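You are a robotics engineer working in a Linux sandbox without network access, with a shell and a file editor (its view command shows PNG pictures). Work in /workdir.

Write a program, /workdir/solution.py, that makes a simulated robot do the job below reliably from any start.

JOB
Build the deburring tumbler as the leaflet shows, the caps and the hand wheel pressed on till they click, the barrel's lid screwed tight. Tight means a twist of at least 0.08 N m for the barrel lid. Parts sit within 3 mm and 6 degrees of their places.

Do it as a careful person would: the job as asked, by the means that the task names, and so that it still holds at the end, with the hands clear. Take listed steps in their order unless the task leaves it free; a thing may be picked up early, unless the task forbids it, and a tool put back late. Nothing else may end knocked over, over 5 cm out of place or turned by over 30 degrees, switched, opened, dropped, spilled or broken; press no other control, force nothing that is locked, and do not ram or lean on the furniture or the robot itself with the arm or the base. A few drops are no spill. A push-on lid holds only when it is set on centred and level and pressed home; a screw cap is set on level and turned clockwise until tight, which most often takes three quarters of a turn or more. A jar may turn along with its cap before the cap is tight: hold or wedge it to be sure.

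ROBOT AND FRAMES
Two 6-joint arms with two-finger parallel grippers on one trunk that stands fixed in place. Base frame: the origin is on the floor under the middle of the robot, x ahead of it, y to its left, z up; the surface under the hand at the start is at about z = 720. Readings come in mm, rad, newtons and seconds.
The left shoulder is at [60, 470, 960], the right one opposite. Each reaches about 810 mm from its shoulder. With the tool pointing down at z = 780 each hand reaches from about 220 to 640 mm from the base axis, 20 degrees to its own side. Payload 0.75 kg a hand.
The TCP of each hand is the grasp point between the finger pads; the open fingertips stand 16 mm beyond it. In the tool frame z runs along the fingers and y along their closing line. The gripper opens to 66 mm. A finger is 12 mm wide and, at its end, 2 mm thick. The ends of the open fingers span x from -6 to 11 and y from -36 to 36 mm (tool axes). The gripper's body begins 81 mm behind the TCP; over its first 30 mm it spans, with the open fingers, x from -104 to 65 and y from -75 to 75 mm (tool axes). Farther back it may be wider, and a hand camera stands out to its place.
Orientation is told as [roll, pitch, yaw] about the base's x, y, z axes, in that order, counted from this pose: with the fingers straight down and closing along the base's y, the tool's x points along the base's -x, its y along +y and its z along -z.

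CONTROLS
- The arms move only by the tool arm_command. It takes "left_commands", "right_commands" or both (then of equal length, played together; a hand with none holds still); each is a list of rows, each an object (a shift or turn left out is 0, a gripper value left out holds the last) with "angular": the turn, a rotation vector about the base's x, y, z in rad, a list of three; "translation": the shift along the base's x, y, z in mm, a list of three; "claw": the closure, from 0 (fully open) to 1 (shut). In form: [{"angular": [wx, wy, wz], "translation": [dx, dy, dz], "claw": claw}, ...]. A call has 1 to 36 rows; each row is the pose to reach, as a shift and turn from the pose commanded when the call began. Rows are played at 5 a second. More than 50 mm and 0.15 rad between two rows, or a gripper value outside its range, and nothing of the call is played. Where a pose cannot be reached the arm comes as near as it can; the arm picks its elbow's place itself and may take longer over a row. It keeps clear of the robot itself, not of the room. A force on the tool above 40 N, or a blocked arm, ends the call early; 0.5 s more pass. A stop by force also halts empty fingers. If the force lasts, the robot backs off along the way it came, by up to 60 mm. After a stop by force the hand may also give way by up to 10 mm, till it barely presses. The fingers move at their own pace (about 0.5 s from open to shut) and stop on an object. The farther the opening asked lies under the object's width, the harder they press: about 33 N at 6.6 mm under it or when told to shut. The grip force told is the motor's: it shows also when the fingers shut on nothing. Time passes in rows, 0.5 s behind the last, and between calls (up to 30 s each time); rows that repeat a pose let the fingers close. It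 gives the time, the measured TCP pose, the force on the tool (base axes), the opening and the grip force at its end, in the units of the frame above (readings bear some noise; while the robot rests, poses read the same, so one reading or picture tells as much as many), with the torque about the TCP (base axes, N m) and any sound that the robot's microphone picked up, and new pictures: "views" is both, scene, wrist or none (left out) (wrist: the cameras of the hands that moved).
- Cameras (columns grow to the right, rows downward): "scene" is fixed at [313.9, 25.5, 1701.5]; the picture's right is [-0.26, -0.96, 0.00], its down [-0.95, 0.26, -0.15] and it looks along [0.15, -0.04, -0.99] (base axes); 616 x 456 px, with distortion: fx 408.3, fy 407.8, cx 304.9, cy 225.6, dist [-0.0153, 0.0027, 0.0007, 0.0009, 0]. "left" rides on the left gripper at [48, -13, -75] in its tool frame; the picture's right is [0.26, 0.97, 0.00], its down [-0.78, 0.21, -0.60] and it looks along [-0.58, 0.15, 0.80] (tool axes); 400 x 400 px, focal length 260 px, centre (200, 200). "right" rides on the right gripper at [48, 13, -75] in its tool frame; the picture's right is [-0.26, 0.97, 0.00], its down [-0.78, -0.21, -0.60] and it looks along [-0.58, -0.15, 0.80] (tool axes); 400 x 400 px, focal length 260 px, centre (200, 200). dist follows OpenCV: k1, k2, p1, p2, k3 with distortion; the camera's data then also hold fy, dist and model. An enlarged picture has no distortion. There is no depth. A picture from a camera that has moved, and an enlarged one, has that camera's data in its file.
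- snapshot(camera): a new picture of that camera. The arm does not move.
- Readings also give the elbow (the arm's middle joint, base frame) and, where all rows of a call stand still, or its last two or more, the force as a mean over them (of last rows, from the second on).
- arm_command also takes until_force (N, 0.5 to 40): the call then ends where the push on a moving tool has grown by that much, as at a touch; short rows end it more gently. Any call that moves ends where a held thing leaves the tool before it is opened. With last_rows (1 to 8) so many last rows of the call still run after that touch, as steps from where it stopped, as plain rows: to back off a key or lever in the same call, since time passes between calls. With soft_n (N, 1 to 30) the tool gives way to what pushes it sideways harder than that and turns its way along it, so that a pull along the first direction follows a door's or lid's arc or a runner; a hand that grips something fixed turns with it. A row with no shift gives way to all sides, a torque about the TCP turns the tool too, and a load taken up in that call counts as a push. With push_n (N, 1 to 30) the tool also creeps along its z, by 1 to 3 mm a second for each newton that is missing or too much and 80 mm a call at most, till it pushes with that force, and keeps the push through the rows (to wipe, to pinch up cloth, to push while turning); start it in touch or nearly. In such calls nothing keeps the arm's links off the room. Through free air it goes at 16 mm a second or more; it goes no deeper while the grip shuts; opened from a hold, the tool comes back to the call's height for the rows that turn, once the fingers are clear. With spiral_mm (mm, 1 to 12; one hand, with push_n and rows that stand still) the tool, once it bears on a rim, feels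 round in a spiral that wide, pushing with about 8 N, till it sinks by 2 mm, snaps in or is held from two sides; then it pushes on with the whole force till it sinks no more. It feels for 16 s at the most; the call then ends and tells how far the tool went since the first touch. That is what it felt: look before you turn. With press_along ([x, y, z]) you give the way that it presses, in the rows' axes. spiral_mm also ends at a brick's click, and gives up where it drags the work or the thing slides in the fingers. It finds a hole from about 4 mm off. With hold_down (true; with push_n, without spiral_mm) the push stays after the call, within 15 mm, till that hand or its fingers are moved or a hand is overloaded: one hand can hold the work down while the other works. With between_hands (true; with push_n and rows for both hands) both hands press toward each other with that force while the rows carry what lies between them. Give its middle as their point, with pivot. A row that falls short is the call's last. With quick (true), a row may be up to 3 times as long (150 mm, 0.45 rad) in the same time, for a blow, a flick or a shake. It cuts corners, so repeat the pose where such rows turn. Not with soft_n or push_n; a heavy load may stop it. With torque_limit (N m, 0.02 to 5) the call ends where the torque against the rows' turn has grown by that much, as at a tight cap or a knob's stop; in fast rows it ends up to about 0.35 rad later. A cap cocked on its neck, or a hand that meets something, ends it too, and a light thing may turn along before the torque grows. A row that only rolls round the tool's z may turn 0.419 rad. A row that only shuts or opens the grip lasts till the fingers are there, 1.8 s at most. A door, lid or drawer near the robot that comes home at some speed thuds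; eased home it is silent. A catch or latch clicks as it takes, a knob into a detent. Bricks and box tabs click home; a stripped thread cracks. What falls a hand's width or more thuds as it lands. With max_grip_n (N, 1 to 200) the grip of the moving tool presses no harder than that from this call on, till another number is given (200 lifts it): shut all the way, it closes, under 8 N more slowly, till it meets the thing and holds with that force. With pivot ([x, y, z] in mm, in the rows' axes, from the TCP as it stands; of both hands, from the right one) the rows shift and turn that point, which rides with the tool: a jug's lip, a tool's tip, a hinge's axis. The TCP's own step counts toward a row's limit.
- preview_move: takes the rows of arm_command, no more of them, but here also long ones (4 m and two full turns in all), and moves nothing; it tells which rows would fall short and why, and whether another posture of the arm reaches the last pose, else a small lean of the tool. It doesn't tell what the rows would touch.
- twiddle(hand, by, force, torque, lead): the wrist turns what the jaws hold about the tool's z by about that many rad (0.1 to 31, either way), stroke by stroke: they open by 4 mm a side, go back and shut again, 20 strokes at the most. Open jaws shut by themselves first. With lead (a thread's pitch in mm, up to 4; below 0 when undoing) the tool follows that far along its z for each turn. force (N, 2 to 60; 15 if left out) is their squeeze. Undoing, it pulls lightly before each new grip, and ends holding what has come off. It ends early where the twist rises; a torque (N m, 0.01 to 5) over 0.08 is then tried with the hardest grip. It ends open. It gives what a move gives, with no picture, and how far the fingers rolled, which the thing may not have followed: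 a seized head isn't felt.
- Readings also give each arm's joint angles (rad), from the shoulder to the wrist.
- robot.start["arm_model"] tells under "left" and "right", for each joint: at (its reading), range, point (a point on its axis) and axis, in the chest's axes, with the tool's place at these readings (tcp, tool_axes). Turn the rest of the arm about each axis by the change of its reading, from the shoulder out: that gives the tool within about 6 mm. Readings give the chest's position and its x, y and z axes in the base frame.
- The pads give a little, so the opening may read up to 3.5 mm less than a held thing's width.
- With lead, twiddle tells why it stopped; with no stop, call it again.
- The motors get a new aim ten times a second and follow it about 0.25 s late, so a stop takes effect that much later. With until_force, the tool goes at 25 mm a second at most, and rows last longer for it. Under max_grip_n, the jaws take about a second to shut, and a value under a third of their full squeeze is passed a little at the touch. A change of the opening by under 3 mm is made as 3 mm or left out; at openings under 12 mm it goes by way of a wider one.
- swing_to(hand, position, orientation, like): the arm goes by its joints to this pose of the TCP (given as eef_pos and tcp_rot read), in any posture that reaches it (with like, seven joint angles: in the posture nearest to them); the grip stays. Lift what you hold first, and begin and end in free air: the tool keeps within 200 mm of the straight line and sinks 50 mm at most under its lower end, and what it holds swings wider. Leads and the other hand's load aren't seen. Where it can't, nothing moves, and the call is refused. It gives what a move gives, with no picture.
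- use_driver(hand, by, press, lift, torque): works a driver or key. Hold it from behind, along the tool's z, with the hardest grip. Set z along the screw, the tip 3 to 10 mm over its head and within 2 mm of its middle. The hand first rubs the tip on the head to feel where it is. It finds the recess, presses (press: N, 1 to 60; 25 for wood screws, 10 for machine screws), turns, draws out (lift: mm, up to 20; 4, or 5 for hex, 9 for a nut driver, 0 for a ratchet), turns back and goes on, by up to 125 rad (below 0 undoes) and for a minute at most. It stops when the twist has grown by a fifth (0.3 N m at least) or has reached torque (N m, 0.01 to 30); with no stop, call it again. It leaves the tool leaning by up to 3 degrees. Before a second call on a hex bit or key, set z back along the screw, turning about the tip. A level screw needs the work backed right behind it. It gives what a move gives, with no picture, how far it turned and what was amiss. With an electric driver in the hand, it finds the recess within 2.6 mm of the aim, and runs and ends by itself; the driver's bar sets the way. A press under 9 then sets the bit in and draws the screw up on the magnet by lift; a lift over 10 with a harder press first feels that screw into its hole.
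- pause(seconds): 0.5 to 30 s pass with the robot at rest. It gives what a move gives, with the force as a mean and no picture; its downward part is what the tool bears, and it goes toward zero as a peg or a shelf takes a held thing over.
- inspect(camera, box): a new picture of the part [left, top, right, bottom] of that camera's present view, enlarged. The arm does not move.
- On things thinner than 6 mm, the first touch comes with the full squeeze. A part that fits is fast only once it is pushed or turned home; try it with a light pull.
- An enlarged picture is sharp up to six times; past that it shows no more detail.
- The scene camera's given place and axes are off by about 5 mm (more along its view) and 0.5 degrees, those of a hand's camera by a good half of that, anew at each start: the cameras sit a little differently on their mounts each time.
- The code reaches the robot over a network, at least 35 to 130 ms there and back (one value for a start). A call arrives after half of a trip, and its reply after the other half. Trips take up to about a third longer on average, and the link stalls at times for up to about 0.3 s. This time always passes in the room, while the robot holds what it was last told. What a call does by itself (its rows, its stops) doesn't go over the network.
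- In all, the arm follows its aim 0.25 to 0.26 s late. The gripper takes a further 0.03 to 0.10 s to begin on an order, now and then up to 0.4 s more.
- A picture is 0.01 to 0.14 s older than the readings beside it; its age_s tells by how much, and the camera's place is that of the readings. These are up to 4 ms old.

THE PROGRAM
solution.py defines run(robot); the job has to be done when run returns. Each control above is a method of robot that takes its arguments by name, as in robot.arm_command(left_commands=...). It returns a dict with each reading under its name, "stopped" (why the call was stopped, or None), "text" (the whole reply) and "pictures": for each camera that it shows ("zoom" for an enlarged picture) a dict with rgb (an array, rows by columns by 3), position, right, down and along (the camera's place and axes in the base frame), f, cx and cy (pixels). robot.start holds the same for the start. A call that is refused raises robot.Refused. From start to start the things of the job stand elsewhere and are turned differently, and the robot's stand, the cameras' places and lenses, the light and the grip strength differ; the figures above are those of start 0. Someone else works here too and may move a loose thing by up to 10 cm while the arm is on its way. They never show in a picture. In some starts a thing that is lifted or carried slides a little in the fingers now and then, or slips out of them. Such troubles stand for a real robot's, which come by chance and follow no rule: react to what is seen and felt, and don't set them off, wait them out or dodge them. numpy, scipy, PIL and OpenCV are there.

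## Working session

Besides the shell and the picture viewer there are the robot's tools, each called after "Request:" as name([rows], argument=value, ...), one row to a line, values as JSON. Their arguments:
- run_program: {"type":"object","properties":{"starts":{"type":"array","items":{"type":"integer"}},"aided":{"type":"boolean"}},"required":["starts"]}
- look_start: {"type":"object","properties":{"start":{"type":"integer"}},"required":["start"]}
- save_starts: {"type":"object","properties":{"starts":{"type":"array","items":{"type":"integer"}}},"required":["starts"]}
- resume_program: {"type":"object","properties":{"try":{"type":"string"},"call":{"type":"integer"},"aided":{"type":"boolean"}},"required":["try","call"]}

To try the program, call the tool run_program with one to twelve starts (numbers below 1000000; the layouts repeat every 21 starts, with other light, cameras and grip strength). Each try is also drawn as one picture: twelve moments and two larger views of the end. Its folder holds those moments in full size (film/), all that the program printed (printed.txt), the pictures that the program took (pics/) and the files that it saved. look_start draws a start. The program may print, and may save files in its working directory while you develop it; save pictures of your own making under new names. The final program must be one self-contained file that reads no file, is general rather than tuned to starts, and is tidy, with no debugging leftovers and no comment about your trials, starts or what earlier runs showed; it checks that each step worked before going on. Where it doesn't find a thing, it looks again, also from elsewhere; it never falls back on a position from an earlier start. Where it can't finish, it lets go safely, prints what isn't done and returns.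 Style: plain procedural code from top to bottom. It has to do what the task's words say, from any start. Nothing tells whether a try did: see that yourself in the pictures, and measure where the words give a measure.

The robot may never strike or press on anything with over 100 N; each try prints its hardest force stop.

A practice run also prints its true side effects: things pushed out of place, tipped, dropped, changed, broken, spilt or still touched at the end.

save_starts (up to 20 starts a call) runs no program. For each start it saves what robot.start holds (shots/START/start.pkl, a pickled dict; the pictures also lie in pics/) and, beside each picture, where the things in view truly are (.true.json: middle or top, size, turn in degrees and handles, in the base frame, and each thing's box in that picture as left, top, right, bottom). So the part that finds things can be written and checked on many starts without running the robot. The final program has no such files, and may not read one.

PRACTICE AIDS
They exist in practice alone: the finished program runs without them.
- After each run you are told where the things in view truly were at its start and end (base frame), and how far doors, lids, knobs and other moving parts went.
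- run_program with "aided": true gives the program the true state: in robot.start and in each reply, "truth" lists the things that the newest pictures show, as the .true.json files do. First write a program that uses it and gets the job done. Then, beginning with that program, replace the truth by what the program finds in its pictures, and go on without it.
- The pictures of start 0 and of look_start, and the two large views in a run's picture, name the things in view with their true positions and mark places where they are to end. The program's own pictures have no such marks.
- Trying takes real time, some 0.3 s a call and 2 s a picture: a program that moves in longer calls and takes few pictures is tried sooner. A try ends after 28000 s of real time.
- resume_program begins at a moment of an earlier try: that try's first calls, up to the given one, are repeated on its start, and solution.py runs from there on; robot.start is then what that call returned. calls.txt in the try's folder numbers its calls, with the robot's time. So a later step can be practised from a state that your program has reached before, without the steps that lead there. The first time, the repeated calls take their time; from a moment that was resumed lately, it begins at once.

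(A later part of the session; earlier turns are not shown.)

```bash
cd /workdir && cat src/h_planning.py src/e_world.py
```

```text
# ---------------------------------------------------------------- choosing a grip

PAD = np.array([3.9, 0.0, 10.0])
LYING = pose(rotation=np.c_[Z, -Y, X])
SLANT = 20 * DEG
AXIS = 77.8
BARREL = pose([43.3, 0, AXIS], turn(-Y * np.pi / 2))
LID_HOME = 86.0


def kind(name):
    return name.split()[0]


def grips(height, azimuth, tilts, width, frame=np.eye(4), cost=0.0, short=0.0, skews=(0,)):
    """Ways to hold a part, the best first: the tool's pose in the part's frame.

    The pads are at the given height, short of the part's axis by so much.  With a skew the hand comes in askew,
    and the part turns to face the fingers as they close.
    """
    result = []
    for skew in skews:
        for tilt in tilts:
            rotation = aimed(azimuth * DEG, tilt * DEG)
            tool = pose(Z * height - turn(Z * azimuth * DEG) @ X * short - rotation @ PAD, rotation)
            result.append(SimpleNamespace(
                tool=inverse(frame) @ tool, approach=inverse(frame) @ pose(rotation=turn(Z * skew * DEG)) @ tool,
                width=width, opening=min(66, width + 14 + abs(skew) / 3),
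                cost=cost + abs(tilt - tilts[0]) / 60 + abs(skew) / 8))
    return result


ROLLERS = ("drive", "idle")
ROUND = ("wheel", "barrel", "lid")
ROLLER_GRIPS = grips(0, 180, (15, 10, 5, 25, 35, 40, 45), 18, LYING) + grips(0, 0, (0, 10, -10), 18, LYING, 1) \
    + grips(0, 180, (25, 15, 35), 18, LYING, 1.5, short=18)
FITTING_GRIPS = {
    "pan": grips(18.5, 180, (10, 0, 20), 57),
    "block": grips(33, 180, (25, 20, 30), 24),
    "drive": ROLLER_GRIPS,
    "idle": ROLLER_GRIPS,
    "cap": grips(9.5, 180, (20, 15, 10, 25), 30),
    "wheel": grips(13, 180, (-25, -20, -30, -15, -35), 40),
    "barrel": grips(66, 180, (78, 74, 82, 86), 56),
    "lid": grips(9, 180, (70, 66, 74), 33, short=1.5)}
MOVING_GRIPS = {
    "pan": grips(18.5, 180, (10, 0, 20, 30, 40), 57),
    "block": grips(36, 180, (20, 10, 0, 30, 40, 50), 24) + grips(27, 90, (20, 10, 0, 30, 40, 50), 16)
    + grips(40, 180, (50, 58), 24, cost=1.5, short=3, skews=(0, 12, -12, 24, -24))
    + grips(29, 90, (48, 55), 16, cost=1.5, short=5, skews=(0, 12, -12, 24, -24)),
    "cap": grips(9.5, 180, (10, 0, 20, 30, 40), 30) + grips(9.5, 90, (10, 0, 20, 30, 40), 22),
    "wheel": grips(13, 180, (10, 0, 20, 30, 40), 40),
    "barrel": grips(70, 180, (40, 30, 20, 50, 60, 65), 56) + grips(76, 180, (65, 60, 70), 56, cost=1.5, short=4)
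    + grips(78, 180, (65, 70), 56, cost=3, short=10),
    "lid": grips(9, 180, (10, 0, 20, 30, 40), 33)}


# The ways a part can lie, the one in which it is taken for fitting first.
UPRIGHT, ON_SIDE, ON_EDGE, OVERTURNED = np.eye(3), LYING[:3, :3], turn(Z * np.pi / 2) @ turn(X * np.pi / 2), turn(Y * np.pi)
RESTS = {"block": [UPRIGHT, ON_SIDE, ON_EDGE, OVERTURNED], "cap": [UPRIGHT, ON_SIDE, ON_EDGE, OVERTURNED],
         "wheel": [UPRIGHT, ON_SIDE, OVERTURNED], "lid": [UPRIGHT, ON_SIDE], "barrel": [UPRIGHT, ON_SIDE],
         "pan": [UPRIGHT], "drive": [ON_SIDE], "idle": [ON_SIDE]}
# The lines along which a part can be gripped from all round: height on its axis, azimuth of the hand, width.
SPANS = {"pan": [(10, 180, 57)], "block": [(23, 180, 24), (21, 90, 16)], "cap": [(6.5, 180, 30), (9, 90, 22)],
         "wheel": [(12, 180, 40)], "lid": [(7, 180, 33)], "barrel": [(48, 180, 56)], "drive": [(0, 180, 18)],
         "idle": [(0, 180, 18)]}


def resting(part, rotation):
    """The pose of a part that lies with these axes on the level z = 0, around the origin."""
    shape = SHAPES[part]
    centre = rotation @ shape.middle
    return pose([-centre[0], -centre[1], -(np.vstack(shape.bodies) @ rotation[2]).min()], rotation)


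def turning_grips(name):
    """Ways to hold a part that has fallen, or is to be turned over."""
    result, shape = [], S.things[name].shape
    for height, azimuth, width in SPANS[kind(name)]:
        for tilt in range(-180, 180, 15):
            for short in (0, 2.5, 5):
                grip = grips(height, azimuth, (tilt,), width, cost=short / 4)[0]
                grip.tool = grip.approach = backed(grip.tool, short)
                if gap_to(apply(inverse(grip.tool), cloud(shape)), [(HAND, np.eye(4), HAND.middle)]) > 5:
                    result.append(grip)
    return result


def symmetries(hand, name, frame, rolls):
    """Turns about its axis that leave a part as it is, each with its cost.

    A round part is taken facing the arm if it stands, and from above or with one of the rolls if it lies.
    """
    if kind(name) in ROUND and abs(frame[2, 2]) > 0.7:
        facing = (bearing(hand, frame[:3, 3]) - heading(-frame[:3, 0])) * np.sign(frame[2, 2])
        options = [(turn(Z * (facing + step * 15 * DEG)), 0) for step in range(-6, 7)]
    elif kind(name) in ROUND + ROLLERS:
        options = [(turn(Z * (roll + half) * DEG) @ turn(X * flip), abs(roll) / 15)
                   for roll in rolls for half in (0, 180) for flip in ((0, np.pi) if name == "idle" else (0,))]
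    else:
        options = [(np.eye(3), 0), (turn(Z * np.pi), 0)]
    return [(pose(rotation=rotation), cost) for rotation, cost in options]


def backed(tool, distance):
    return shifted(tool, -tool[:3, 2] * distance)


def strain(hand, tool):
    """How awkward it is for the arm to come to a pose and to lift from it; infinite if it cannot."""
    if tool[2, 2] > 0:
        return np.inf
    joints, postures = np.zeros(6), []
    for at in (backed(tool, 40), tool, shifted(tool, Z * 40)):
        joints = easy_posture(hand, at, near=joints)
        if joints is None:
            return np.inf
        postures.append(joints)
    span = norm(apply(tool, S.arms[hand].wrist) - S.arms[hand].shoulder)
    stretch = max(0, span - 560) / 30 + max(0, postures[1][1] - 1.1) * 15
    return 0.4 * abs(postures[1][3]) + np.ptp(postures, axis=0)[3] + 0.25 * abs(joints[5]) + stretch


def surroundings(name):
    """All obstacles but a part and the hands."""
    return obstacles("", [name] + [hand + part for hand in HANDS for part in ("", " fingers")])


def crowding(hand, name, tool, opening):
    """How near the hand comes to other things at a grip and on the way in; infinite if too near."""
    if over_table(apply(tool, np.vstack(finger_shape(round(opening)).bodies))) < 0.3:
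        return np.inf
    things = surroundings(name)
    fingers, body = np.min([hand_gaps(backed(tool, back), opening, things) for back in (0, 20, 40)], axis=0)
    return np.inf if fingers < 1 or body < 5 else 4 / fingers + 10 / body


def easiest(hand, name, frame, tool, opening, rolls=(0,)):
    """The effort of a grip on a part in the given pose, and which of the part's like sides to take."""
    options = [(strain(hand, frame @ change @ tool) + cost, change) for change, cost in symmetries(hand, name, frame, rolls)]
    best = np.inf, None
    for effort, change in sorted(options, key=lambda option: option[0]):
        if effort < best[0]:
            effort += crowding(hand, name, frame @ change @ tool, opening)
            best = min(best, (effort, change), key=lambda option: option[0])
    return best


def takings(hands, name, start, choices):
    """The ways to take a part in a pose, the easiest first: effort, hand, grip and side."""
    result = []
    for hand in hands:
        for grip in choices:
            effort, side = easiest(hand, name, start, grip.approach, grip.opening, (0, 10, -10, 20, -20))
            if effort < np.inf:
                result.append((effort + grip.cost, hand, grip, side))
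    return sorted(result, key=lambda option: option[0])


def choose(name, options, goal):
    """The best of these takings whose grip also brings the part to the goal, or None."""
    best = None
    for effort, hand, grip, taken in options:
        if effort < (best.effort if best else np.inf):
            more, side = easiest(hand, name, goal, grip.tool, grip.width + 5)
            if effort + more < (best.effort if best else np.inf):
                best = SimpleNamespace(name=name, effort=effort + more, hand=hand, grip=grip, taken=taken,
                                       goal=goal @ side, detour=False, step=None)
    return best


def choose_fitting(hand, name, start, goal):
    return choose(name, takings([hand], name, start, FITTING_GRIPS[kind(name)]), goal)


def free_spots(name, rest):
    """Spots along the table's near edge, the roomiest first, each with the poses in which the part has room there."""
    things, points = surroundings(name), cloud(S.things[name].shape)
    yaws = (0,) if kind(name) in ROUND and rest is not ON_SIDE else (0, 25, -25, 50, -50)
    yaws += (180, 205, 155) if rest is not UPRIGHT and len(yaws) > 1 else ()
    abreast, spots = apply(inverse(place("edge")), place("base")[:3, 3])[0], []
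    for x in range(-90, 211, 30):
        for y in (80, 60) if x < 120 else (80, 120, 160, 200):
            spot = place("edge") @ pose([abreast + x, y, 0])
            stages = [spot @ resting(kind(name), turn(Z * yaw * DEG) @ rest) for yaw in yaws]
            room = gap_to(apply(stages[0], points), things)
            if room > 12:
                spots.append((abs(x) / 30 - room, spot, [stage for stage in stages if gap_to(apply(stage, points), things, 9) > 8]))
    return [spot[1:] for spot in sorted(spots, key=lambda spot: spot[0])]


def choose_detour(hand, name, goal):
    """The best way to put a part where the hand can take it on to its goal, or else a quarter turn nearer to that."""
    part, now = kind(name), inverse(place("table")) @ place(name)
    standing = part in MOVING_GRIPS and now[2, 2] > 0.995 and abs(now[2, 3]) < 2
    choices = MOVING_GRIPS[part] if standing else turning_grips(name)
    options = takings(HANDS, name, place(name), choices)
    for rank, rest in enumerate(RESTS[part][:1 if standing else None] if options else ()):
        plans = []
        for spot, stages in free_spots(name, rest):
            for stage in stages:
                plan = choose(name, options, stage)
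                if plan and rank:
                    nearer = spot @ resting(part, ON_SIDE if rest is OVERTURNED else UPRIGHT)
                    onward = choose(name, takings(["right"], name, stage, choices), nearer)
                else:
                    onward = plan and choose_fitting(hand, name, stage, goal)
                if onward:
                    plan.effort, plan.detour = plan.effort + onward.effort + 0.5 + 5 * rank, True
                    plans.append(plan)
            if len(plans) >= 8:
                break
        if plans:
            return min(plans, key=lambda plan: plan.effort)
    return None


def choose_way(hand, names, goal):
    """A way to bring one of these parts to the goal, straight or by a detour.

    Those farthest back go first, before the growing tumbler stands in the way.
    """
    plans = []
    for name in sorted(names, key=lambda name: -apply(inverse(place("edge")), middle(name))[1]):
        plans += filter(None, [choose_fitting(hand, name, place(name), goal)])
        if all(plan.effort > 4 and kind(name) not in ROLLERS for plan in plans):
            plans += filter(None, [choose_detour(hand, name, goal)])
        if any(plan.effort < 7 for plan in plans):
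            break
    if not plans:
        raise Trouble(f"no grip takes the {kind(names[0])} to its place")
    return min(plans, key=lambda plan: plan.effort)

# ---------------------------------------------------------------- what is where
# Each thing has a pose relative to its parent: the table, the base, or a hand.  One Kalman filter holds
# the errors of all these poses (in each thing's own axes) and the offsets of the arms' joints.

def spread(shift, angle):
    return np.r_[np.broadcast_to(shift, 3), np.broadcast_to(angle, 3) * DEG]


def new_slot(sigma):
    start = len(S.covariance)
    S.covariance = np.pad(S.covariance, (0, 6))
    S.covariance[start:, start:] = np.diag(np.square(sigma))
    return slice(start, start + 6)


def settle(name, parent, local, sigma, shape=None):
    """Takes a thing to be at this pose in its parent, whatever was known before."""
    if name not in S.things:
        S.things[name] = SimpleNamespace(slot=new_slot(sigma), shape=shape)
    thing = S.things[name]
    thing.parent, thing.local = parent, local
    S.covariance[thing.slot], S.covariance[:, thing.slot] = 0, 0
    loosen(name, sigma)


def loosen(name, sigma):
    slot = S.things[name].slot
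    S.covariance[slot, slot] += np.diag(np.square(sigma))


def place(name):
    if name is None:
        return np.eye(4)
    if name in HANDS:
        return forward(S.arms[name], S.arms[name].joints + S.arms[name].offsets) @ S.things[name].local
    return place(S.things[name].parent) @ S.things[name].local


def middle(name):
    return apply(place(name), S.things[name].shape.middle)


def lever(frame, pivot):
    """Takes a step in a frame's own axes to a step about the pivot, in base axes."""
    rotation = frame[:3, :3]
    return np.block([[rotation, np.cross(rotation.T, pivot - frame[:3, 3]).T], [np.zeros((3, 3)), rotation]])


def sensitivity(name, pivot):
    """How a thing moves with each of the filter's unknowns."""
    result = np.zeros((6, len(S.covariance)))
    while name is not None:
        result[:, S.things[name].slot] = lever(place(name), pivot)
        if name in HANDS:
            arm = S.arms[name]
            result[:, arm.slot] = jacobian(arm, arm.joints + arm.offsets, pivot)
        name = S.things[name].parent
    return result


def relative(name, other):
    pivot = place(name)[:3, 3]
    return sensitivity(name, pivot) - sensitivity(other, pivot)


def doubt(name, other):
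    """The covariance of one thing's pose as seen from another."""
    slope = relative(name, other)
    return slope @ S.covariance @ slope.T


def learn(slope, evidence, pull):
    """Takes in a measurement of slope @ unknowns, given as an information matrix and vector."""
    cross = S.covariance @ slope.T
    gain = cross @ np.linalg.inv(np.eye(len(slope)) + evidence @ slope @ cross)
    change = gain @ pull
    S.covariance = S.covariance - gain @ evidence @ cross.T
    S.covariance = (S.covariance + S.covariance.T) / 2
    for thing in S.things.values():
        step = change[thing.slot]
        thing.local = thing.local @ pose(step[:3], turn(step[3:]))
    for arm in S.arms.values():
        arm.offsets = arm.offsets + change[arm.slot]


def rewrite(name, rows):
    """Makes a thing's errors the given combination of the present unknowns."""
    change = np.eye(len(S.covariance))
    change[S.things[name].slot] = rows
    S.covariance = change @ S.covariance @ change.T


def adopt(name, parent):
    """From now on the thing moves with this parent."""
    now, thing = place(name), S.things[name]
    rewrite(name, np.linalg.solve(lever(now, now[:3, 3]), relative(name, parent)))
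    thing.parent, thing.local = parent, inverse(place(parent)) @ now


def relabel(name, change):
    """Gives a thing other axes, as its symmetry allows."""
    thing = S.things[name]
    rows = np.zeros((6, len(S.covariance)))
    rows[:, thing.slot] = np.linalg.inv(lever(change, np.zeros(3)))
    rewrite(name, rows)
    thing.local = thing.local @ change


def take_readings(reply):
    S.sounds += "".join(text for text in reply["text"].splitlines() if text.startswith("heard"))
    S.readings.update({key: value for key, value in reply.items() if key != "pictures"})
    for hand in HANDS:
        if hand + "_eef_pos" not in reply:
            continue
        arm, thing = S.arms[hand], S.things[hand]
        told = pose(reply[hand + "_eef_pos"], Rotation.from_euler("xyz", reply[hand + "_tcp_rot"]).as_matrix() @ FLIP)
        joints = np.array(reply[hand + "_joint angles"])[JOINTS]
        joints = refine(arm, told, joints, joints[3])
        kept = np.exp(-norm(joints - arm.joints) / 0.6)
        arm.joints, arm.told = joints, told
        rewrite(hand, np.eye(len(S.covariance))[thing.slot] * kept)
        loosen(hand, FLEX * np.sqrt(1 - kept ** 2))
        thing.local = nudged(np.eye(4), difference(thing.local, np.eye(4)) * kept)
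        if reply[hand + "_grip_width"] != arm.width:
            arm.width = reply[hand + "_grip_width"]
            S.things[hand + " fingers"].shape = finger_shape(arm.width)
    return reply


def clicked():
    """Whether a part was heard to click home, and not to come off again."""
    return S.sounds.rfind("snap") > S.sounds.rfind("pop")


FLEX = spread(0.7, 0.25)


def set_up(robot):
    start = robot.start
    S.robot, S.readings, S.things, S.arms, S.covariance = robot, {}, {}, {}, np.zeros((0, 0))
    S.fitted, S.carried, S.calibrated, S.doubted, S.mishaps, S.sounds, S.busy = {}, {}, set(), [], Counter(), "", "right"
    S.balance = {camera: np.ones(3, np.float32) for camera in HANDS + ("scene",)}
    S.lenses = {camera: make_view(picture, camera) for camera, picture in start["pictures"].items()}
    chest = pose(start["chest position"], Rotation.from_matrix(np.array(start["chest axes"]).T).as_matrix())
    for hand in HANDS:
        arm = S.arms[hand] = make_arm(start["arm_model"][hand], chest)
        arm.slot, arm.width = new_slot(np.array([1.2, 1.5, 1.5, 2.8, 2.8, 2.8]) * DEG), None
        settle(hand, None, np.eye(4), FLEX, HAND)
        settle(hand + " fingers", hand, np.eye(4), np.zeros(6))
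    take_readings(start)
    for hand in HANDS:
        settle(hand + " camera", hand, inverse(S.arms[hand].told) @ S.lenses[hand].place, spread(3.0, 0.3))
    settle("trunk", None, chest, np.zeros(6), TRUNK)
    settle("scene camera", None, S.lenses["scene"].place, spread([5, 5, 10], 0.5))
    settle("table", None, pose([0, 0, TABLE]), spread([0, 0, 2], 0))
    settle("edge", "table", pose([0, -2000, 0]), np.zeros(6))


TABLE = 720.0


# ---------------------------------------------------------------- looking

def snapshot(camera):
    return make_view(take_readings(S.robot.snapshot(camera=camera))["pictures"][camera], camera)


def close_up(camera, points, border=8.0):
    """An enlarged picture that holds the points, with a border in mm."""
    lens = S.lenses[camera]
    lens.place = place(camera + " camera")
    pixels = project(lens, points)
    size = np.array(lens.image.shape[1::-1], float)
    extent = np.ptp(pixels, axis=0) + 2 * border * lens.focal / norm(np.mean(points, 0) - lens.place[:3, 3])
    box = size * np.clip((extent / size).max(), 1 / 6, 1)
    low = np.clip((pixels.min(0) + pixels.max(0) - box) / 2, 0, size - box)
    reply = S.robot.inspect(camera=camera, box=[int(value) for value in np.r_[low, low + box]])
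    return make_view(reply["pictures"]["zoom"], camera)


def in_the_way(view, name):
    """The other things that may hide part of this one."""
    eye, target, own = view.place[:3, 3], middle(name), S.things[name].shape.radius
    result = []
    for other, thing in S.things.items():
        if thing.shape and other not in (name, view.camera):
            along = np.clip((middle(other) - eye) @ unit(target - eye), 0, norm(target - eye))
            if norm(middle(other) - eye - along * unit(target - eye)) < own + thing.shape.radius:
                result.append((thing.shape, place(other)))
    return result


def observe(view, name, least=0.4, upsets=(np.zeros((6, 6)),)):
    """Fits a thing in a picture and learns from it.  Gives the share of its edges found, None if out of sight.

    The upsets are covariances of how the thing may have moved since it was last seen, the likeliest first.
    """
    view.place = place(view.camera + " camera")
    thing, now, slope = S.things[name], place(name), relative(name, view.camera + " camera")
    ray = middle(name) - view.place[:3, 3]
    errors = np.c_[np.diag(spread(0.08, 0.06 + 3 / thing.shape.radius)), np.r_[ray * 0.12 / thing.shape.radius, 0, 0, 0]]
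    errors = lever(pose(middle(name)), now[:3, 3]) @ errors
    floor, own, blockers = errors @ errors.T, lever(now, now[:3, 3]), in_the_way(view, name)
    fits = []
    for rank, upset in enumerate(upsets):
        prior = slope @ S.covariance @ slope.T + floor + own @ upset @ own.T
        step, evidence, share, length = match(view, thing.shape, now, prior, blockers)
        if length >= 15:
            fits.append((share - 0.06 * rank, share, step, evidence, prior, upset))
        elif rank == 0:
            return None
        if share > 0.88:
            break
    _, share, step, evidence, prior, upset = max(fits, key=lambda fit: fit[0])
    if share >= least:
        S.covariance[thing.slot, thing.slot] += upset
        soften = np.linalg.inv(np.eye(6) + evidence @ floor)
        learn(slope, soften @ evidence, soften @ (evidence + np.linalg.inv(prior)) @ step)
    return share


def seen(view, name, least=0.45, upsets=(np.zeros((6, 6)),)):
    return (observe(view, name, least, upsets) or 0) >= least


def stirred(name, sigma):
    """The covariance of a move of a thing about its middle, by this much in the robot's axes."""
    root = np.linalg.solve(lever(place(name), middle(name)), np.diag(sigma))
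    return root @ root.T


def stir(name, sigma):
    S.covariance[S.things[name].slot, S.things[name].slot] += stirred(name, sigma)
```

```bash
cd /workdir && cat src/g_room.py && cat dev/dev.py && cat tools/caps.py && cat tools/sinks.py && ls exp tools
```

```text
# ---------------------------------------------------------------- keeping clear of things

def cloud(shape):
    """Points all over a shape's surface."""
    if not hasattr(shape, "cloud"):
        points, gap = [], float(np.clip(shape.radius / 12, 3, 9))
        for body in shape.bodies:
            for a, b, c in body[ConvexHull(body).simplices]:
                count = int(max(norm(b - a), norm(c - a), norm(c - b)) / gap) + 1
                u, v = np.nonzero(np.add.outer(np.arange(count + 1), np.arange(count + 1)) <= count)
                points.append(a + np.outer(u, b - a) / count + np.outer(v, c - a) / count)
        points = np.vstack(points)
        shape.cloud = np.vstack([points[np.unique(np.round(points / gap), axis=0, return_index=True)[1]], *shape.bodies])
    return shape.cloud


def carrier(name):
    while name is not None and name not in HANDS:
        name = S.things[name].parent
    return name


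def obstacles(hand, ignore=()):
    """Shape, inverse pose and middle of everything that does not move with this hand."""
    return [(thing.shape, inverse(place(name)), middle(name)) for name, thing in S.things.items()
            if thing.shape and carrier(name) != hand and name not in ignore]


def gap_to(points, things, most=40.0):
    """How near the points come to the things, up to a limit."""
    low, high = points.min(0), points.max(0)
    for shape, back, centre in things:
        if norm(centre - np.clip(centre, low, high)) < shape.radius + most:
            near = points[((points - centre) ** 2).sum(1) < (shape.radius + max(most, 0)) ** 2]
            if len(near):
                local = apply(back, near)
                most = min([most] + [(local @ planes[:, :3].T + planes[:, 3]).max(1).min() for planes in shape.solids])
    return float(most)


def over_table(points):
    """How far the points keep above the table, or beyond its near edge."""
    local = apply(inverse(place("edge")), points)
    return np.maximum(local[:, 2], -local[:, 1] - 8).min()


def hand_gaps(tool, width, things):
    """The room around the fingers and around the rest of the hand, in a pose of the tool."""
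    fingers, body = apply(tool, cloud(finger_shape(round(width)))), apply(tool, cloud(HAND))
    return gap_to(fingers, things), min(gap_to(body, things), over_table(body))


def load_of(hand):
    return [name for name, thing in S.things.items() if thing.shape and carrier(name) == hand and name != hand
            and name != hand + " fingers"]


def travel(hand, target, claw=None, pace=30.0):
    """Goes to a pose in free air, on the lowest arc that keeps clear of everything."""
    take_aim(hand)
    arm = S.arms[hand]
    goal = joints_for(hand, target, np.zeros(6))
    points = np.vstack([cloud(HAND), cloud(finger_shape(round(arm.width))), cloud(finger_shape(66))]
                       + [apply(inverse(place(hand)) @ place(name), cloud(S.things[name].shape)) for name in load_of(hand)])
    things = obstacles(hand)

    def room(joints):
        moved = apply(forward(arm, joints + arm.offsets), points)
        return min(gap_to(moved, things, 30), over_table(moved))

    shares = np.linspace(0, 1, 25)
    onward = np.clip((shares - 0.08) / 0.84, 0, 1)
    needed = np.minimum(22, np.minimum(room(arm.joints) + shares * 100, room(goal) + (1 - shares) * 100) - 3)
    best = None
    for lift in (0, 0.05, 0.1, 0.16, 0.24, 0.34):
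        path = arm.joints + np.outer(onward if lift else shares, goal - arm.joints)
        path[:, 1] -= lift * np.sqrt(np.clip(np.minimum(shares, 1 - shares) / 0.25, 0, 1))
        short = max(need - room(joints) for joints, need in zip(path[1:-1], needed[1:-1]))
        if best is None or short < best[0]:
            best = short, path
        if short <= 0:
            break
    if best[0] > 14:
        raise Trouble(f"the {hand} arm has no free way to {np.round(target[:3, 3])}")
    follow(hand, best[1], pace, claw)


def park(hand):
    """Takes a hand out of the way, and out of the scene camera's sight of the table."""
    shoulder = S.arms[hand].shoulder
    target = pose(shoulder + [270, -40 * np.sign(shoulder[1]), 0], aimed(0, 0))
    if norm(place(hand)[:3, 3] - target[:3, 3]) > 40:
        travel(hand, target)


def gaze(hand, point, rotation, distance):
    """The tool's pose, with these axes, whose camera looks straight at the point."""
    camera = pose(rotation=rotation) @ S.things[hand + " camera"].local
    return pose(point - camera[:3, 2] * distance - camera[:3, 3], rotation)


def easy_posture(hand, tool, reach=593.0, near=np.zeros(6)):
    """Joints for a pose well within reach, or None."""
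    joints = posture(S.arms[hand], tool, near, reach, 0.005)
    return None if joints is None or abs(joints[3]) > 2.2 or joints[2] > 2.62 else joints
"""development harness: loads the sources, records calls"""
import glob,sys,pickle,json,time,os
sys.path[:0]=['/workdir/dev','/workdir/tools']
from PIL import Image
import rec
np.set_printoptions(linewidth=200,suppress=True,precision=2)
BT=pose([491,-110,720],turn([0,0,-135*DEG]))
LOG=open('dev.txt','w') if '/runs/' in os.getcwd() else sys.stdout
def say(*a): print(f'[{getattr(S.robot,"n",0)}]',*a,file=LOG,flush=True)
def fmt(d): return str(np.r_[d[:3],d[3:]/DEG].round(2))
def overlay(view,items,blockers=(),k=2,gam=.8,col=(255,0,255),crop=None):
    im=cv2.resize((255*(np.clip(view.image,0,255)/255)**gam).astype(np.uint8),None,fx=k,fy=k,interpolation=cv2.INTER_CUBIC)
    A=[]
    for it in items:
        if isinstance(it,str): sh,pl,bl=S.things[it].shape,place(it),in_the_way(view,it)
        else: (sh,pl),bl=it,list(blockers)
        P=visible_edges(view,sh,pl,bl)[0]
        for u in project(view,P):
            cv2.circle(im,tuple(np.round(((u+.5)*k-.5)*16).astype(int)),8,col,-1,cv2.LINE_AA,4);A.append(u*k)
    if crop and A:
        A=np.array(A);lo=np.maximum(A.min(0)-crop,0).astype(int);hi=(A.max(0)+crop).astype(int);im=im[lo[1]:hi[1],lo[0]:hi[0]]
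    return im
def shot(view,names,tag='',k=2):
    view.place=place(view.camera+' camera')
    Image.fromarray(overlay(view,names,k=k)).save(f'o{S.robot.n:04d}{tag}.jpg',quality=88)
def from_truth(truth):
    """puts the parts where the truth says"""
    kinds={'chip pan':'pan','bearing block':'block','drive roller':'drive','idle roller':'idle','tumbler barrel':'barrel','bearing cap':'cap','hand wheel':'wheel','barrel lid':'lid','tumbler base':'base'}
    n={}
    for t in truth:
        k=kinds.get(t['name'])
        if not k: continue
        n[k]=n.get(k,0)+1;name=f'{k} {n[k]}' if k in('block','cap') else k
        c=np.array(t['centre']);R=turn(Z*t['yaw']*DEG)
        if k in('drive','idle'):
            a=turn(Z*(t['yaw']+90)*DEG)@X
            if a@BT[:3,0]<0:a=-a
            T=pose(c-a*(11 if k=='drive' else 0)-TABLE*Z,np.c_[Z,np.cross(a,Z),a]);sg=spread([.3,.6,.6],[.6,.1,.1])
        else: T=pose([c[0],c[1],0],R);sg=spread([.5,.5,.03],[.03,.03,.5])
        settle(name,'table',T,sg,SHAPES[k])
    for t in truth:
        if t['name']=='leaflet' and t['size'][0]>400:
            R=turn(Z*t['yaw']*DEG);settle('leaflet','table',pose(np.r_[t['centre'][:2],0]-R@Y*96.5,R),spread(1,.1),LEAFLET)
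    if 'leaflet' not in S.things: settle('leaflet','table',pose(apply(BT,[10,200,0])-TABLE*Z,BT[:3,:3]),spread(1,.1),LEAFLET)
    settle('edge','table',pose(apply(BT,[0,-200,0])-TABLE*Z,BT[:3,:3]),np.zeros(6))
    a,b=S.things['drive'].local,S.things['idle'].local;c=(a[:3,3]+b[:3,3])/2
    settle('rest','table',pose([c[0],c[1],0],turn(Z*heading(a[:3,2]))),spread(1,.1),REST)
def checkpoint(tag):
    d={k:v for k,v in S.__dict__.items() if k!='robot'};d['fitted']={n:[s is t for s in STEPS].index(True) for n,t in S.fitted.items()}
    for v in S.lenses.values(): v.maps={}
    pickle.dump((S.robot.n,d),open(f'cp_{tag}.pkl','wb'));say('checkpoint',tag)
def restore(robot,path):
    n,d=pickle.load(open(path,'rb'));S.sounds=[];S.__dict__.update(d);S.robot=robot;robot.n=n;S.fitted={n:STEPS[i] for n,i in S.fitted.items()}
    for name,t in S.things.items():
        k=name.split()[0]
        if k in SHAPES and t.shape: t.shape=SHAPES[k]
        if name.endswith('fingers'): t.shape=finger_shape(S.arms[k].width)
    if 'trunk' not in S.things: settle('trunk',None,pose([0,0,960]),np.zeros(6),TRUNK)
    if 'edge' not in S.things: settle('edge','table',pose(apply(BT,[0,-200,0])-TABLE*Z,BT[:3,:3]),np.zeros(6))
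_observe=observe
def observe(view,name,*a,**k):
    c=view.camera+' camera';A=place(name);rel=inverse(place(c))@A;sd=np.sqrt(np.diag(doubt(name,c)))
    sh=_observe(view,name,*a,**k)
    if 'fingers' not in name or (sh or 0)<.7: say('  obs',view.camera,int(view.focal),name,sh and round(sh,2),fmt(difference(place(name),place(c)@rel)),'sd',fmt(sd))
    view.seen=getattr(view,'seen',[])+[name]
    if '/runs/' in os.getcwd():
        if not hasattr(view,'n'): view.n=S.robot.n
        view.place=place(c);Image.fromarray(overlay(view,view.seen,k=2 if view.camera!='scene' else 2)).save(f'o{view.n:04d}.jpg',quality=85)
    return sh
def st(hand,T=None):
    r=S.readings
    return f"{hand} "+(fmt(difference(place(hand),T)) if T is not None else '')+f" F{r[hand+'_contact_force']} w{r[hand+'_grip_width']} g{r[hand+'_grip_force']} t{r['clock']}"
def extra(r): return [l for l in r['text'].split('\n') if not l.startswith(('left_','right_','clock','chest','truth','right joints','left joints','stops so far')) and l.strip()]
def inbase(name): return fmt(difference(inverse(place('base'))@place(name),np.eye(4)))

_command=command
def command(aims,claw=None,**o):
    r=_command(aims,claw,**o)
    e=extra(r)
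    if e or r['stopped']: say('   !!',r['stopped'],e)
    return r
def true(name):
    """the truth of the nearest thing, in the base's frame"""
    t=S.readings.get('truth') or []
    c=middle(name);b=[x for x in t if x['name']=='tumbler base']
    if not t: return ''
    x=min(t,key=lambda x:norm(np.array(x['centre'])-c))
    B=pose(np.array(b[0]['centre'])-10*Z,turn(Z*b[0]['yaw']*DEG)) if b else place('base')
    return f"TRUE {x['name']} {apply(inverse(B),x['centre']).round(1)} yaw {x['yaw']} tilt {x['tilt']} "+(f"base {b[0]['centre']} {b[0]['yaw']}" if b else '')
import sys,numpy as np
sys.path[:0]=['/workdir/dev'];import rec
def frame(t):
    b=[x for x in t if x['name']=='tumbler base']
    c,a=(np.array(b[0]['centre'],float),np.radians(b[0]['yaw'])) if b else (np.array([491,-110,730.]),np.radians(-135))
    R=np.array([[np.cos(a),np.sin(a),0],[-np.sin(a),np.cos(a),0],[0,0,1]]);return lambda p:R@(np.array(p)-c)+[0,0,10]
for d in sys.argv[1:]:
    print(d);last=None
    for n,name,kw,q in rec.load('/workdir/runs/'+d):
        t=q.get('truth')
        if not t: continue
        f=frame(t);o=[]
        for X,Y in((-72,21),(-72,-21),(72,21),(72,-21)):
            c=[x for x in t if x['name']=='bearing cap' and np.hypot(*(f(x['centre'])[:2]-[X,Y]))<9 and f(x['centre'])[2]<57]
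            o.append('%+.0f,%+.0f,%.0f/%d'%(*(f(c[0]['centre'])-[X,Y,53]),c[0]['tilt']) if c else '-')
        s=' '.join(f'{x:12s}' for x in o).replace('-0','+0')
        if s!=last and o.count('-')<3: print(n,s)
        last=s
import sys,re,glob,numpy as np
np.set_printoptions(suppress=True,precision=1,linewidth=200)
for d in sorted(glob.glob(f'/workdir/runs/{sys.argv[1]}_*')):
    cur=None;rows=[]
    for l in open(d+'/dev.txt'):
        if '==== take' in l: cur=l.split()[3]
        if cur!=sys.argv[2]: continue
        if '] hover' in l: rows.append([l.split()[0]])
        elif '] guide' in l and rows: rows[-1].append(np.array(re.search(r'-> \[([^]]*)\]',l).group(1).split(),float))
        elif 'FIT FAILED' in l: rows[-1].append('F')
    for r in rows:
        g=[x for x in r[1:] if not isinstance(x,str)]
        print(d[-2:],r[0],' '.join('%.1f,%.1f,%.1f'%tuple(x) for x in g[:int(sys.argv[3])]),'end %.1f,%.1f,%.1f'%tuple(g[-1]),len(g),r[-1] if isinstance(r[-1],str) else '')
exp:
common.py
d1.py
e1.py
e10.py
e11.py
e12.py
e13.py
e2.py
e3.py
e4.py
e5.py
e6.py
e7.py
e8.py
e9.py
full.py

tools:
basefit.py
build.py
calib0.py
calib1.py
caps.py
colstat.py
det.py
dims.py
ed.py
feas.py
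feas2.py
fing.py
fing2.py
hand.py
lay.py
log.sh
mont.py
ov.py
rect.py
rect2.py
sinks.py
slack2.py
slack3.py
slides.py
stiff.py
sum.sh
sys2.py
sys3.py
sys4.py
sys5.py
sys6.py
sys7.py
sysid.py
t1.py
t2.py
t3.py
t4.py
tr.py
```

```bash
cd /workdir && cat src/d_arms.py | sed -n 1,88p; cat tools/sum.sh tools/log.sh
```

```text
# ---------------------------------------------------------------- the arms' geometry

JOINTS = [0, 1, 3, 4, 5, 6]
FLIP = np.diag([-1.0, 1.0, -1.0])


def chain(arm, joints):
    """The tool's pose, and each joint's axis and a point on it."""
    motion, axes, points = np.eye(4), np.empty((6, 3)), np.empty((6, 3))
    for i in range(6):
        axes[i], points[i] = motion[:3, :3] @ arm.axes[i], apply(motion, arm.points[i])
        rotation = turn(arm.axes[i] * joints[i])
        motion = motion @ pose(arm.points[i] - rotation @ arm.points[i], rotation)
    return motion @ arm.tool, axes, points


def forward(arm, joints):
    return chain(arm, joints)[0]


def jacobian(arm, joints, pivot=None):
    tool, axes, points = chain(arm, joints)
    return np.vstack([np.cross(axes, (tool[:3, 3] if pivot is None else pivot) - points).T, axes.T])


def make_arm(model, chest):
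    at = np.array(model["at"])[JOINTS]
    axes = Rotation.from_matrix(np.array(model["tool_axes"]).T).as_matrix()
    arm = SimpleNamespace(axes=unit(np.array(model["axis"])[JOINTS]) @ chest[:3, :3].T,
                          points=apply(chest, np.array(model["point"])[JOINTS]), tool=chest @ pose(model["tcp"], axes),
                          limits=np.array(model["range"])[JOINTS], joints=at, offsets=np.zeros(6),
                          aim=at, wish=at, bias=np.zeros(6), in_step=False)
    arm.tool, arm.axes, arm.points = chain(arm, -at)
    arm.shoulder = arm.points[1]
    arm.upper, arm.lower = arm.points[2] - arm.points[1], arm.points[4] - arm.points[2]
    arm.wrist = apply(inverse(arm.tool), arm.points[4])
    return arm


def refine(arm, target, joints, roll=None):
    """The joints near the given ones that bring the tool to the target.

    Where the wrist is nearly straight, the forearm stays near the given roll and the tool's axes give way.
    """
    weights = np.array([1, 1, 1, 30, 30, 30])
    keep = np.diag([0, 0, 0, 0 if roll is None else 3.0, 0, 0])
    for _ in range(12):
        slope = jacobian(arm, joints) * weights[:, None]
        miss = difference(target, forward(arm, joints)) * weights
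        step = np.linalg.solve(slope.T @ slope + keep + 0.1 * np.eye(6), slope.T @ miss + keep @ ((roll or 0) - joints))
        joints = joints + step * min(1.0, 0.4 / (abs(step).max() + 1e-9))
        if abs(step).max() < 2e-5:
            break
    return joints


def posture(arm, target, near, reach, margin):
    """Joints that bring the tool to the target with the elbow up, or None."""
    way = apply(target, arm.wrist) - arm.shoulder
    span, flat, upper, lower = norm(way), norm(way[:2]), norm(arm.upper), norm(arm.lower)
    if not 200 < span < min(reach, upper + lower):
        return None
    rise = np.arctan2(way[2], flat) + np.arccos((upper ** 2 + span ** 2 - lower ** 2) / (2 * upper * span))
    fall = np.arctan2(way[2] - upper * np.sin(rise), flat - upper * np.cos(rise))
    ahead = np.cross(arm.axes[1], Z)
    second = np.arctan2(arm.upper[2], arm.upper @ ahead) - rise
    third = wrap(np.arctan2(arm.lower[2], arm.lower @ ahead) - fall - second)
    joints = np.array([wrap(heading(way) - heading(ahead)) * arm.axes[0, 2], second, third, 0, 0, 0])
    tool, axes, _ = chain(arm, joints)
    frame = np.c_[axes[3], axes[4], np.cross(axes[3], axes[4])]
    m = frame.T @ target[:3, :3] @ tool[:3, :3].T @ frame
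    roll, bend, spin = np.arctan2(m[1, 0], -m[2, 0]), np.arccos(np.clip(m[0, 0], -1, 1)), np.arctan2(m[0, 1], m[0, 2])
    if abs(wrap(roll - near[3])) > np.pi / 2:
        roll, bend, spin = wrap(roll + np.pi), -bend, wrap(spin + np.pi)
    joints[3:] = roll, bend, spin
    if np.any(joints - arm.offsets < arm.limits[:, 0] + margin) or np.any(joints - arm.offsets > arm.limits[:, 1] - margin):
        return None
    return joints


def aimed(azimuth, tilt, spin=0.0):
    """The tool's axes: fingers down, swung outward by tilt, facing along azimuth, spun about the fingers."""
    return turn(Z * azimuth) @ turn(-Y * tilt) @ FLIP @ turn(Z * spin)


def bearing(hand, point):
    return heading(point - S.arms[hand].shoulder)
#!/bin/bash
# short summary of each try of a run
for d in /workdir/runs/${1}_*; do echo "== $d $(tail -n 1 $d/calls.txt | cut -c1-20)"; grep -v " obs \|  fits" $d/dev.txt | grep "TROUBLE\|FAILED\| !! \|done \|Trace\|Error\|final\|END" | grep -v "heard: snap'\]$" | sed 's/np.float64//g; s/base \[491.0, -110.0, 730.0\] -135.0//; s/TRUE [a-z ]*//' | grep -v "done \(pan\|block\|cap\|drive\|idle\).*tilt 9\?[01] $" | cut -c1-${W:-170} | head -${2:-14}; done
#!/bin/bash
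d=${2:-$(ls -d /workdir/runs/* | tail -n 1)}
echo $d; grep -v " obs " $d/dev.txt | sed 's/np.float64//g; s/base \[491.0, -110.0, 730.0\] -135.0//; s/ (0, 0, 0)//' | cut -c1-${W:-170} | tail -n ${1:-80}
```

```bash
cd /workdir && cp -r src bak/src_037 && for s in 31 33 26; do grep "checkpoint 1[123]" runs/037_start$s/dev.txt | tr '\n' ' '; echo; n=$(grep "checkpoint 11" runs/037_start$s/dev.txt | head -1 | tr -d '[]' | cut -d' ' -f1); python3 tools/caps.py 037_start$s | awk -v n=$n 'NR>1 && $1>=n' | awk 'NR%2==1' | head -24; done
```

```text
[517] checkpoint 11wheel_517 [566] checkpoint 12barrel_566 [614] checkpoint 13lid_614 
536 -1,+1,0/0    -2,+0,0/1    +0,+0,0/0    -1,+0,0/0   
538 -1,+1,0/0    -2,+0,0/1    +0,+0,0/0    -1,+0,0/0   
551 -1,+1,0/0    -2,+0,0/1    +0,+0,0/0    -1,-1,0/0   
554 -1,+1,0/0    -2,+0,0/1    +0,+0,0/0    -1,+0,1/1   
556 -1,+1,0/0    -2,+0,0/1    +0,+0,0/0    -1,+0,1/1   
558 -1,+1,0/0    -1,+0,0/0    +0,+0,0/0    -1,+0,0/0   
608 +0,+0,0/0    +0,+0,0/0    +0,+0,0/0    +0,+0,0/0   
610 -1,+1,0/0    -1,-1,0/0    -1,+1,0/0    -1,-1,0/0   
612 +0,+0,0/0    -1,-1,0/0    -1,+1,0/0    -1,+0,0/0   
658 +0,+0,0/0    -1,-1,0/0    -1,+1,0/0    -1,-1,0/0   
667 +0,+2,1/2    +0,+0,0/0    +0,+0,0/1    -1,-1,0/0   
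669 -1,+2,1/3    +0,+0,0/0    +0,+0,0/0    -1,-1,0/0   
671 +0,+2,1/2    +0,-2,1/2    +0,+0,0/0    -1,-1,0/0   
674 +0,+3,1/4    +0,-2,1/3    -1,+1,0/0    -1,-1,0/0   
676 +0,+3,1/4    +0,-3,1/5    -1,+1,0/0    -1,+0,0/0   
678 +0,+0,0/0    -1,-1,1/1    -1,+1,0/0    -1,-1,0/0   
682 +0,+0,0/0    +0,-2,1/2    -1,+1,0/0    -1,-1,0/0   
684 +0,+0,0/0    +0,-2,1/3    -1,+1,0/0    -1,-1,0/0   
686 +0,+0,0/0    -1,-2,1/3    -1,+1,0/0    -1,-1,0/0   
689 -1,+1,0/0    -1,-4,1/6    -1,+1,0/0    -1,-1,0/0   
691 +0,+2,1/2    +0,-4,1/6    -1,+1,0/0    -1,-1,0/1   
693 +0,+0,0/0    -1,-4,1/6    -1,+1,0/0    -1,-4,1/5   
697 +0,+0,0/0    -1,-5,1/7    +0,+0,0/0    -1,-4,1/6   
699 +0,+2,0/1    -1,-5,1/8    +0,+0,0/0    -1,-4,1/7   
[614] checkpoint 11wheel_614 [656] checkpoint 12barrel_656 [704] checkpoint 13lid_704 
631 +0,+0,0/0    -2,+0,0/1    -1,+0,0/0    -1,+0,0/0   
634 +0,+0,0/0    -6,+0,1/8    -1,+0,0/0    -1,+0,0/0   
641 +0,+0,0/0    -6,+0,1/8    -1,+0,0/0    +0,+0,0/1   
645 +0,+0,0/0    -5,-1,1/7    -1,+0,0/0    +0,+0,0/0   
651 +0,+0,0/0    -5,+0,1/7    -1,+0,0/0    +0,+0,0/0   
697 +0,+0,0/0    -4,+0,1/6    +0,+0,0/0    +0,+0,0/1   
699 -1,+1,0/1    -3,+0,1/3    +2,+0,1/2    -1,-1,0/0   
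701 -1,+1,0/0    -2,-1,1/2    +0,+0,0/0    +0,+0,0/0   
703 -1,+1,0/0    -2,+0,0/2    +0,+0,0/0    +0,+0,0/0   
749 -1,+1,0/1    -2,+0,0/1    -1,+1,0/0    +0,+0,0/0   
752 -1,+1,0/1    -1,-1,0/1    -1,+1,0/0    +0,+0,0/0   
755 +0,+6,1/9    -1,-1,0/0    +0,+3,1/4    +0,+0,0/0   
757 +0,+6,1/9    -1,-1,0/0    +0,+4,1/6    -1,-1,0/0   
760 -1,+5,2/8    -1,-1,0/0    -1,+4,1/6    +0,-2,1/2   
762 -1,+5,1/7    -1,-1,0/0    -1,+4,1/6    -1,-1,0/1   
764 -1,+1,0/0    -2,+0,0/0    -1,+1,0/0    +0,+0,0/0   
766 -1,+1,0/0    -2,+0,0/0    -1,+1,0/0    +0,+0,0/0   
769 -1,+1,0/1    -1,-1,0/0    +0,+0,0/0    +0,+0,0/0   
771 -1,+1,0/0    -2,+0,0/0    +0,+0,0/0    +0,+0,0/0   
777 -1,+4,1/5    -1,-1,0/0    +0,+0,0/0    +0,+0,0/0   
779 -1,+4,1/5    -1,-1,0/0    +0,+0,0/0    +0,+0,0/0   
785 +0,+3,1/4    -1,-1,0/0    +0,+0,0/0    +0,+0,0/0   
787 +0,+4,1/7    -1,-1,0/0    +0,+0,0/0    +0,+0,0/0   
790 +0,+4,1/7    -1,-1,0/0    +0,+0,0/0    +0,+0,0/0   
[559] checkpoint 11wheel_559 [609] checkpoint 12barrel_609 [622] checkpoint 12barrel_622 [670] checkpoint 13lid_670 
579 -1,+0,0/0    -1,+0,0/0    +0,+0,0/0    -1,+0,0/0   
584 -1,+0,0/0    -5,+0,1/6    +0,+0,0/0    -1,+1,1/1   
593 -1,+0,0/0    -5,-1,1/7    +0,+0,0/0    -1,+1,1/1   
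597 -1,+0,0/0    -4,-2,1/6    +0,+0,0/0    -1,+0,0/0   
599 -1,+0,0/0    -4,+0,1/5    +0,+0,0/0    -1,+0,0/1   
601 -1,+0,0/0    -3,+0,1/4    +0,+0,0/0    +0,+1,1/1   
603 -1,+0,0/0    -3,+0,1/4    +0,+0,0/0    -1,+0,0/0   
607 -1,+0,0/0    -3,+0,1/3    +0,+0,0/0    +0,+0,0/0   
663 -1,+0,0/0    -2,+0,1/2    +0,+0,0/0    +0,+0,0/0   
665 -1,+1,0/0    -2,+0,0/0    -1,+0,0/0    -1,-1,0/0   
718 -1,+1,0/0    -1,-1,0/0    -1,+0,0/0    +0,+0,0/0   
726 -1,+2,1/2    +0,+0,0/0    -1,+1,0/0    +0,+0,0/0   
728 +0,+0,0/0    +0,+0,0/0    -1,+1,0/0    +0,+0,0/0   
735 +0,+0,0/0    +0,+0,0/1    -1,+1,0/0    +0,+0,0/0   
737 +0,+0,0/0    +0,-2,1/2    -1,+1,0/0    -1,-1,0/1   
741 +0,+0,0/0    +0,-3,1/4    -1,+1,0/0    -1,-1,1/1   
743 -1,+1,0/0    -1,-2,1/4    -1,+0,0/0    +0,+0,0/0   
745 -1,+1,0/0    +0,-2,1/1    -1,+0,0/0    +0,+0,0/0   
750 -1,+1,0/0    +0,-2,1/2    -1,+1,0/0    +0,+0,0/0   
758 -1,+1,0/0    +0,+0,0/0    -1,+1,0/0    +0,+0,0/0   
768 -1,+1,0/0    +0,+0,0/0    -1,+0,0/0    -1,-1,0/0   
774 -1,+1,0/0    -1,-1,0/1    -1,+1,0/0    -1,-1,0/0   
776 -1,+1,0/0    +0,+0,0/0    -1,+0,0/0    -1,-1,0/0   
778 -1,+1,0/0    +0,+0,0/0    -1,+0,0/0    -1,-1,0/0   
```

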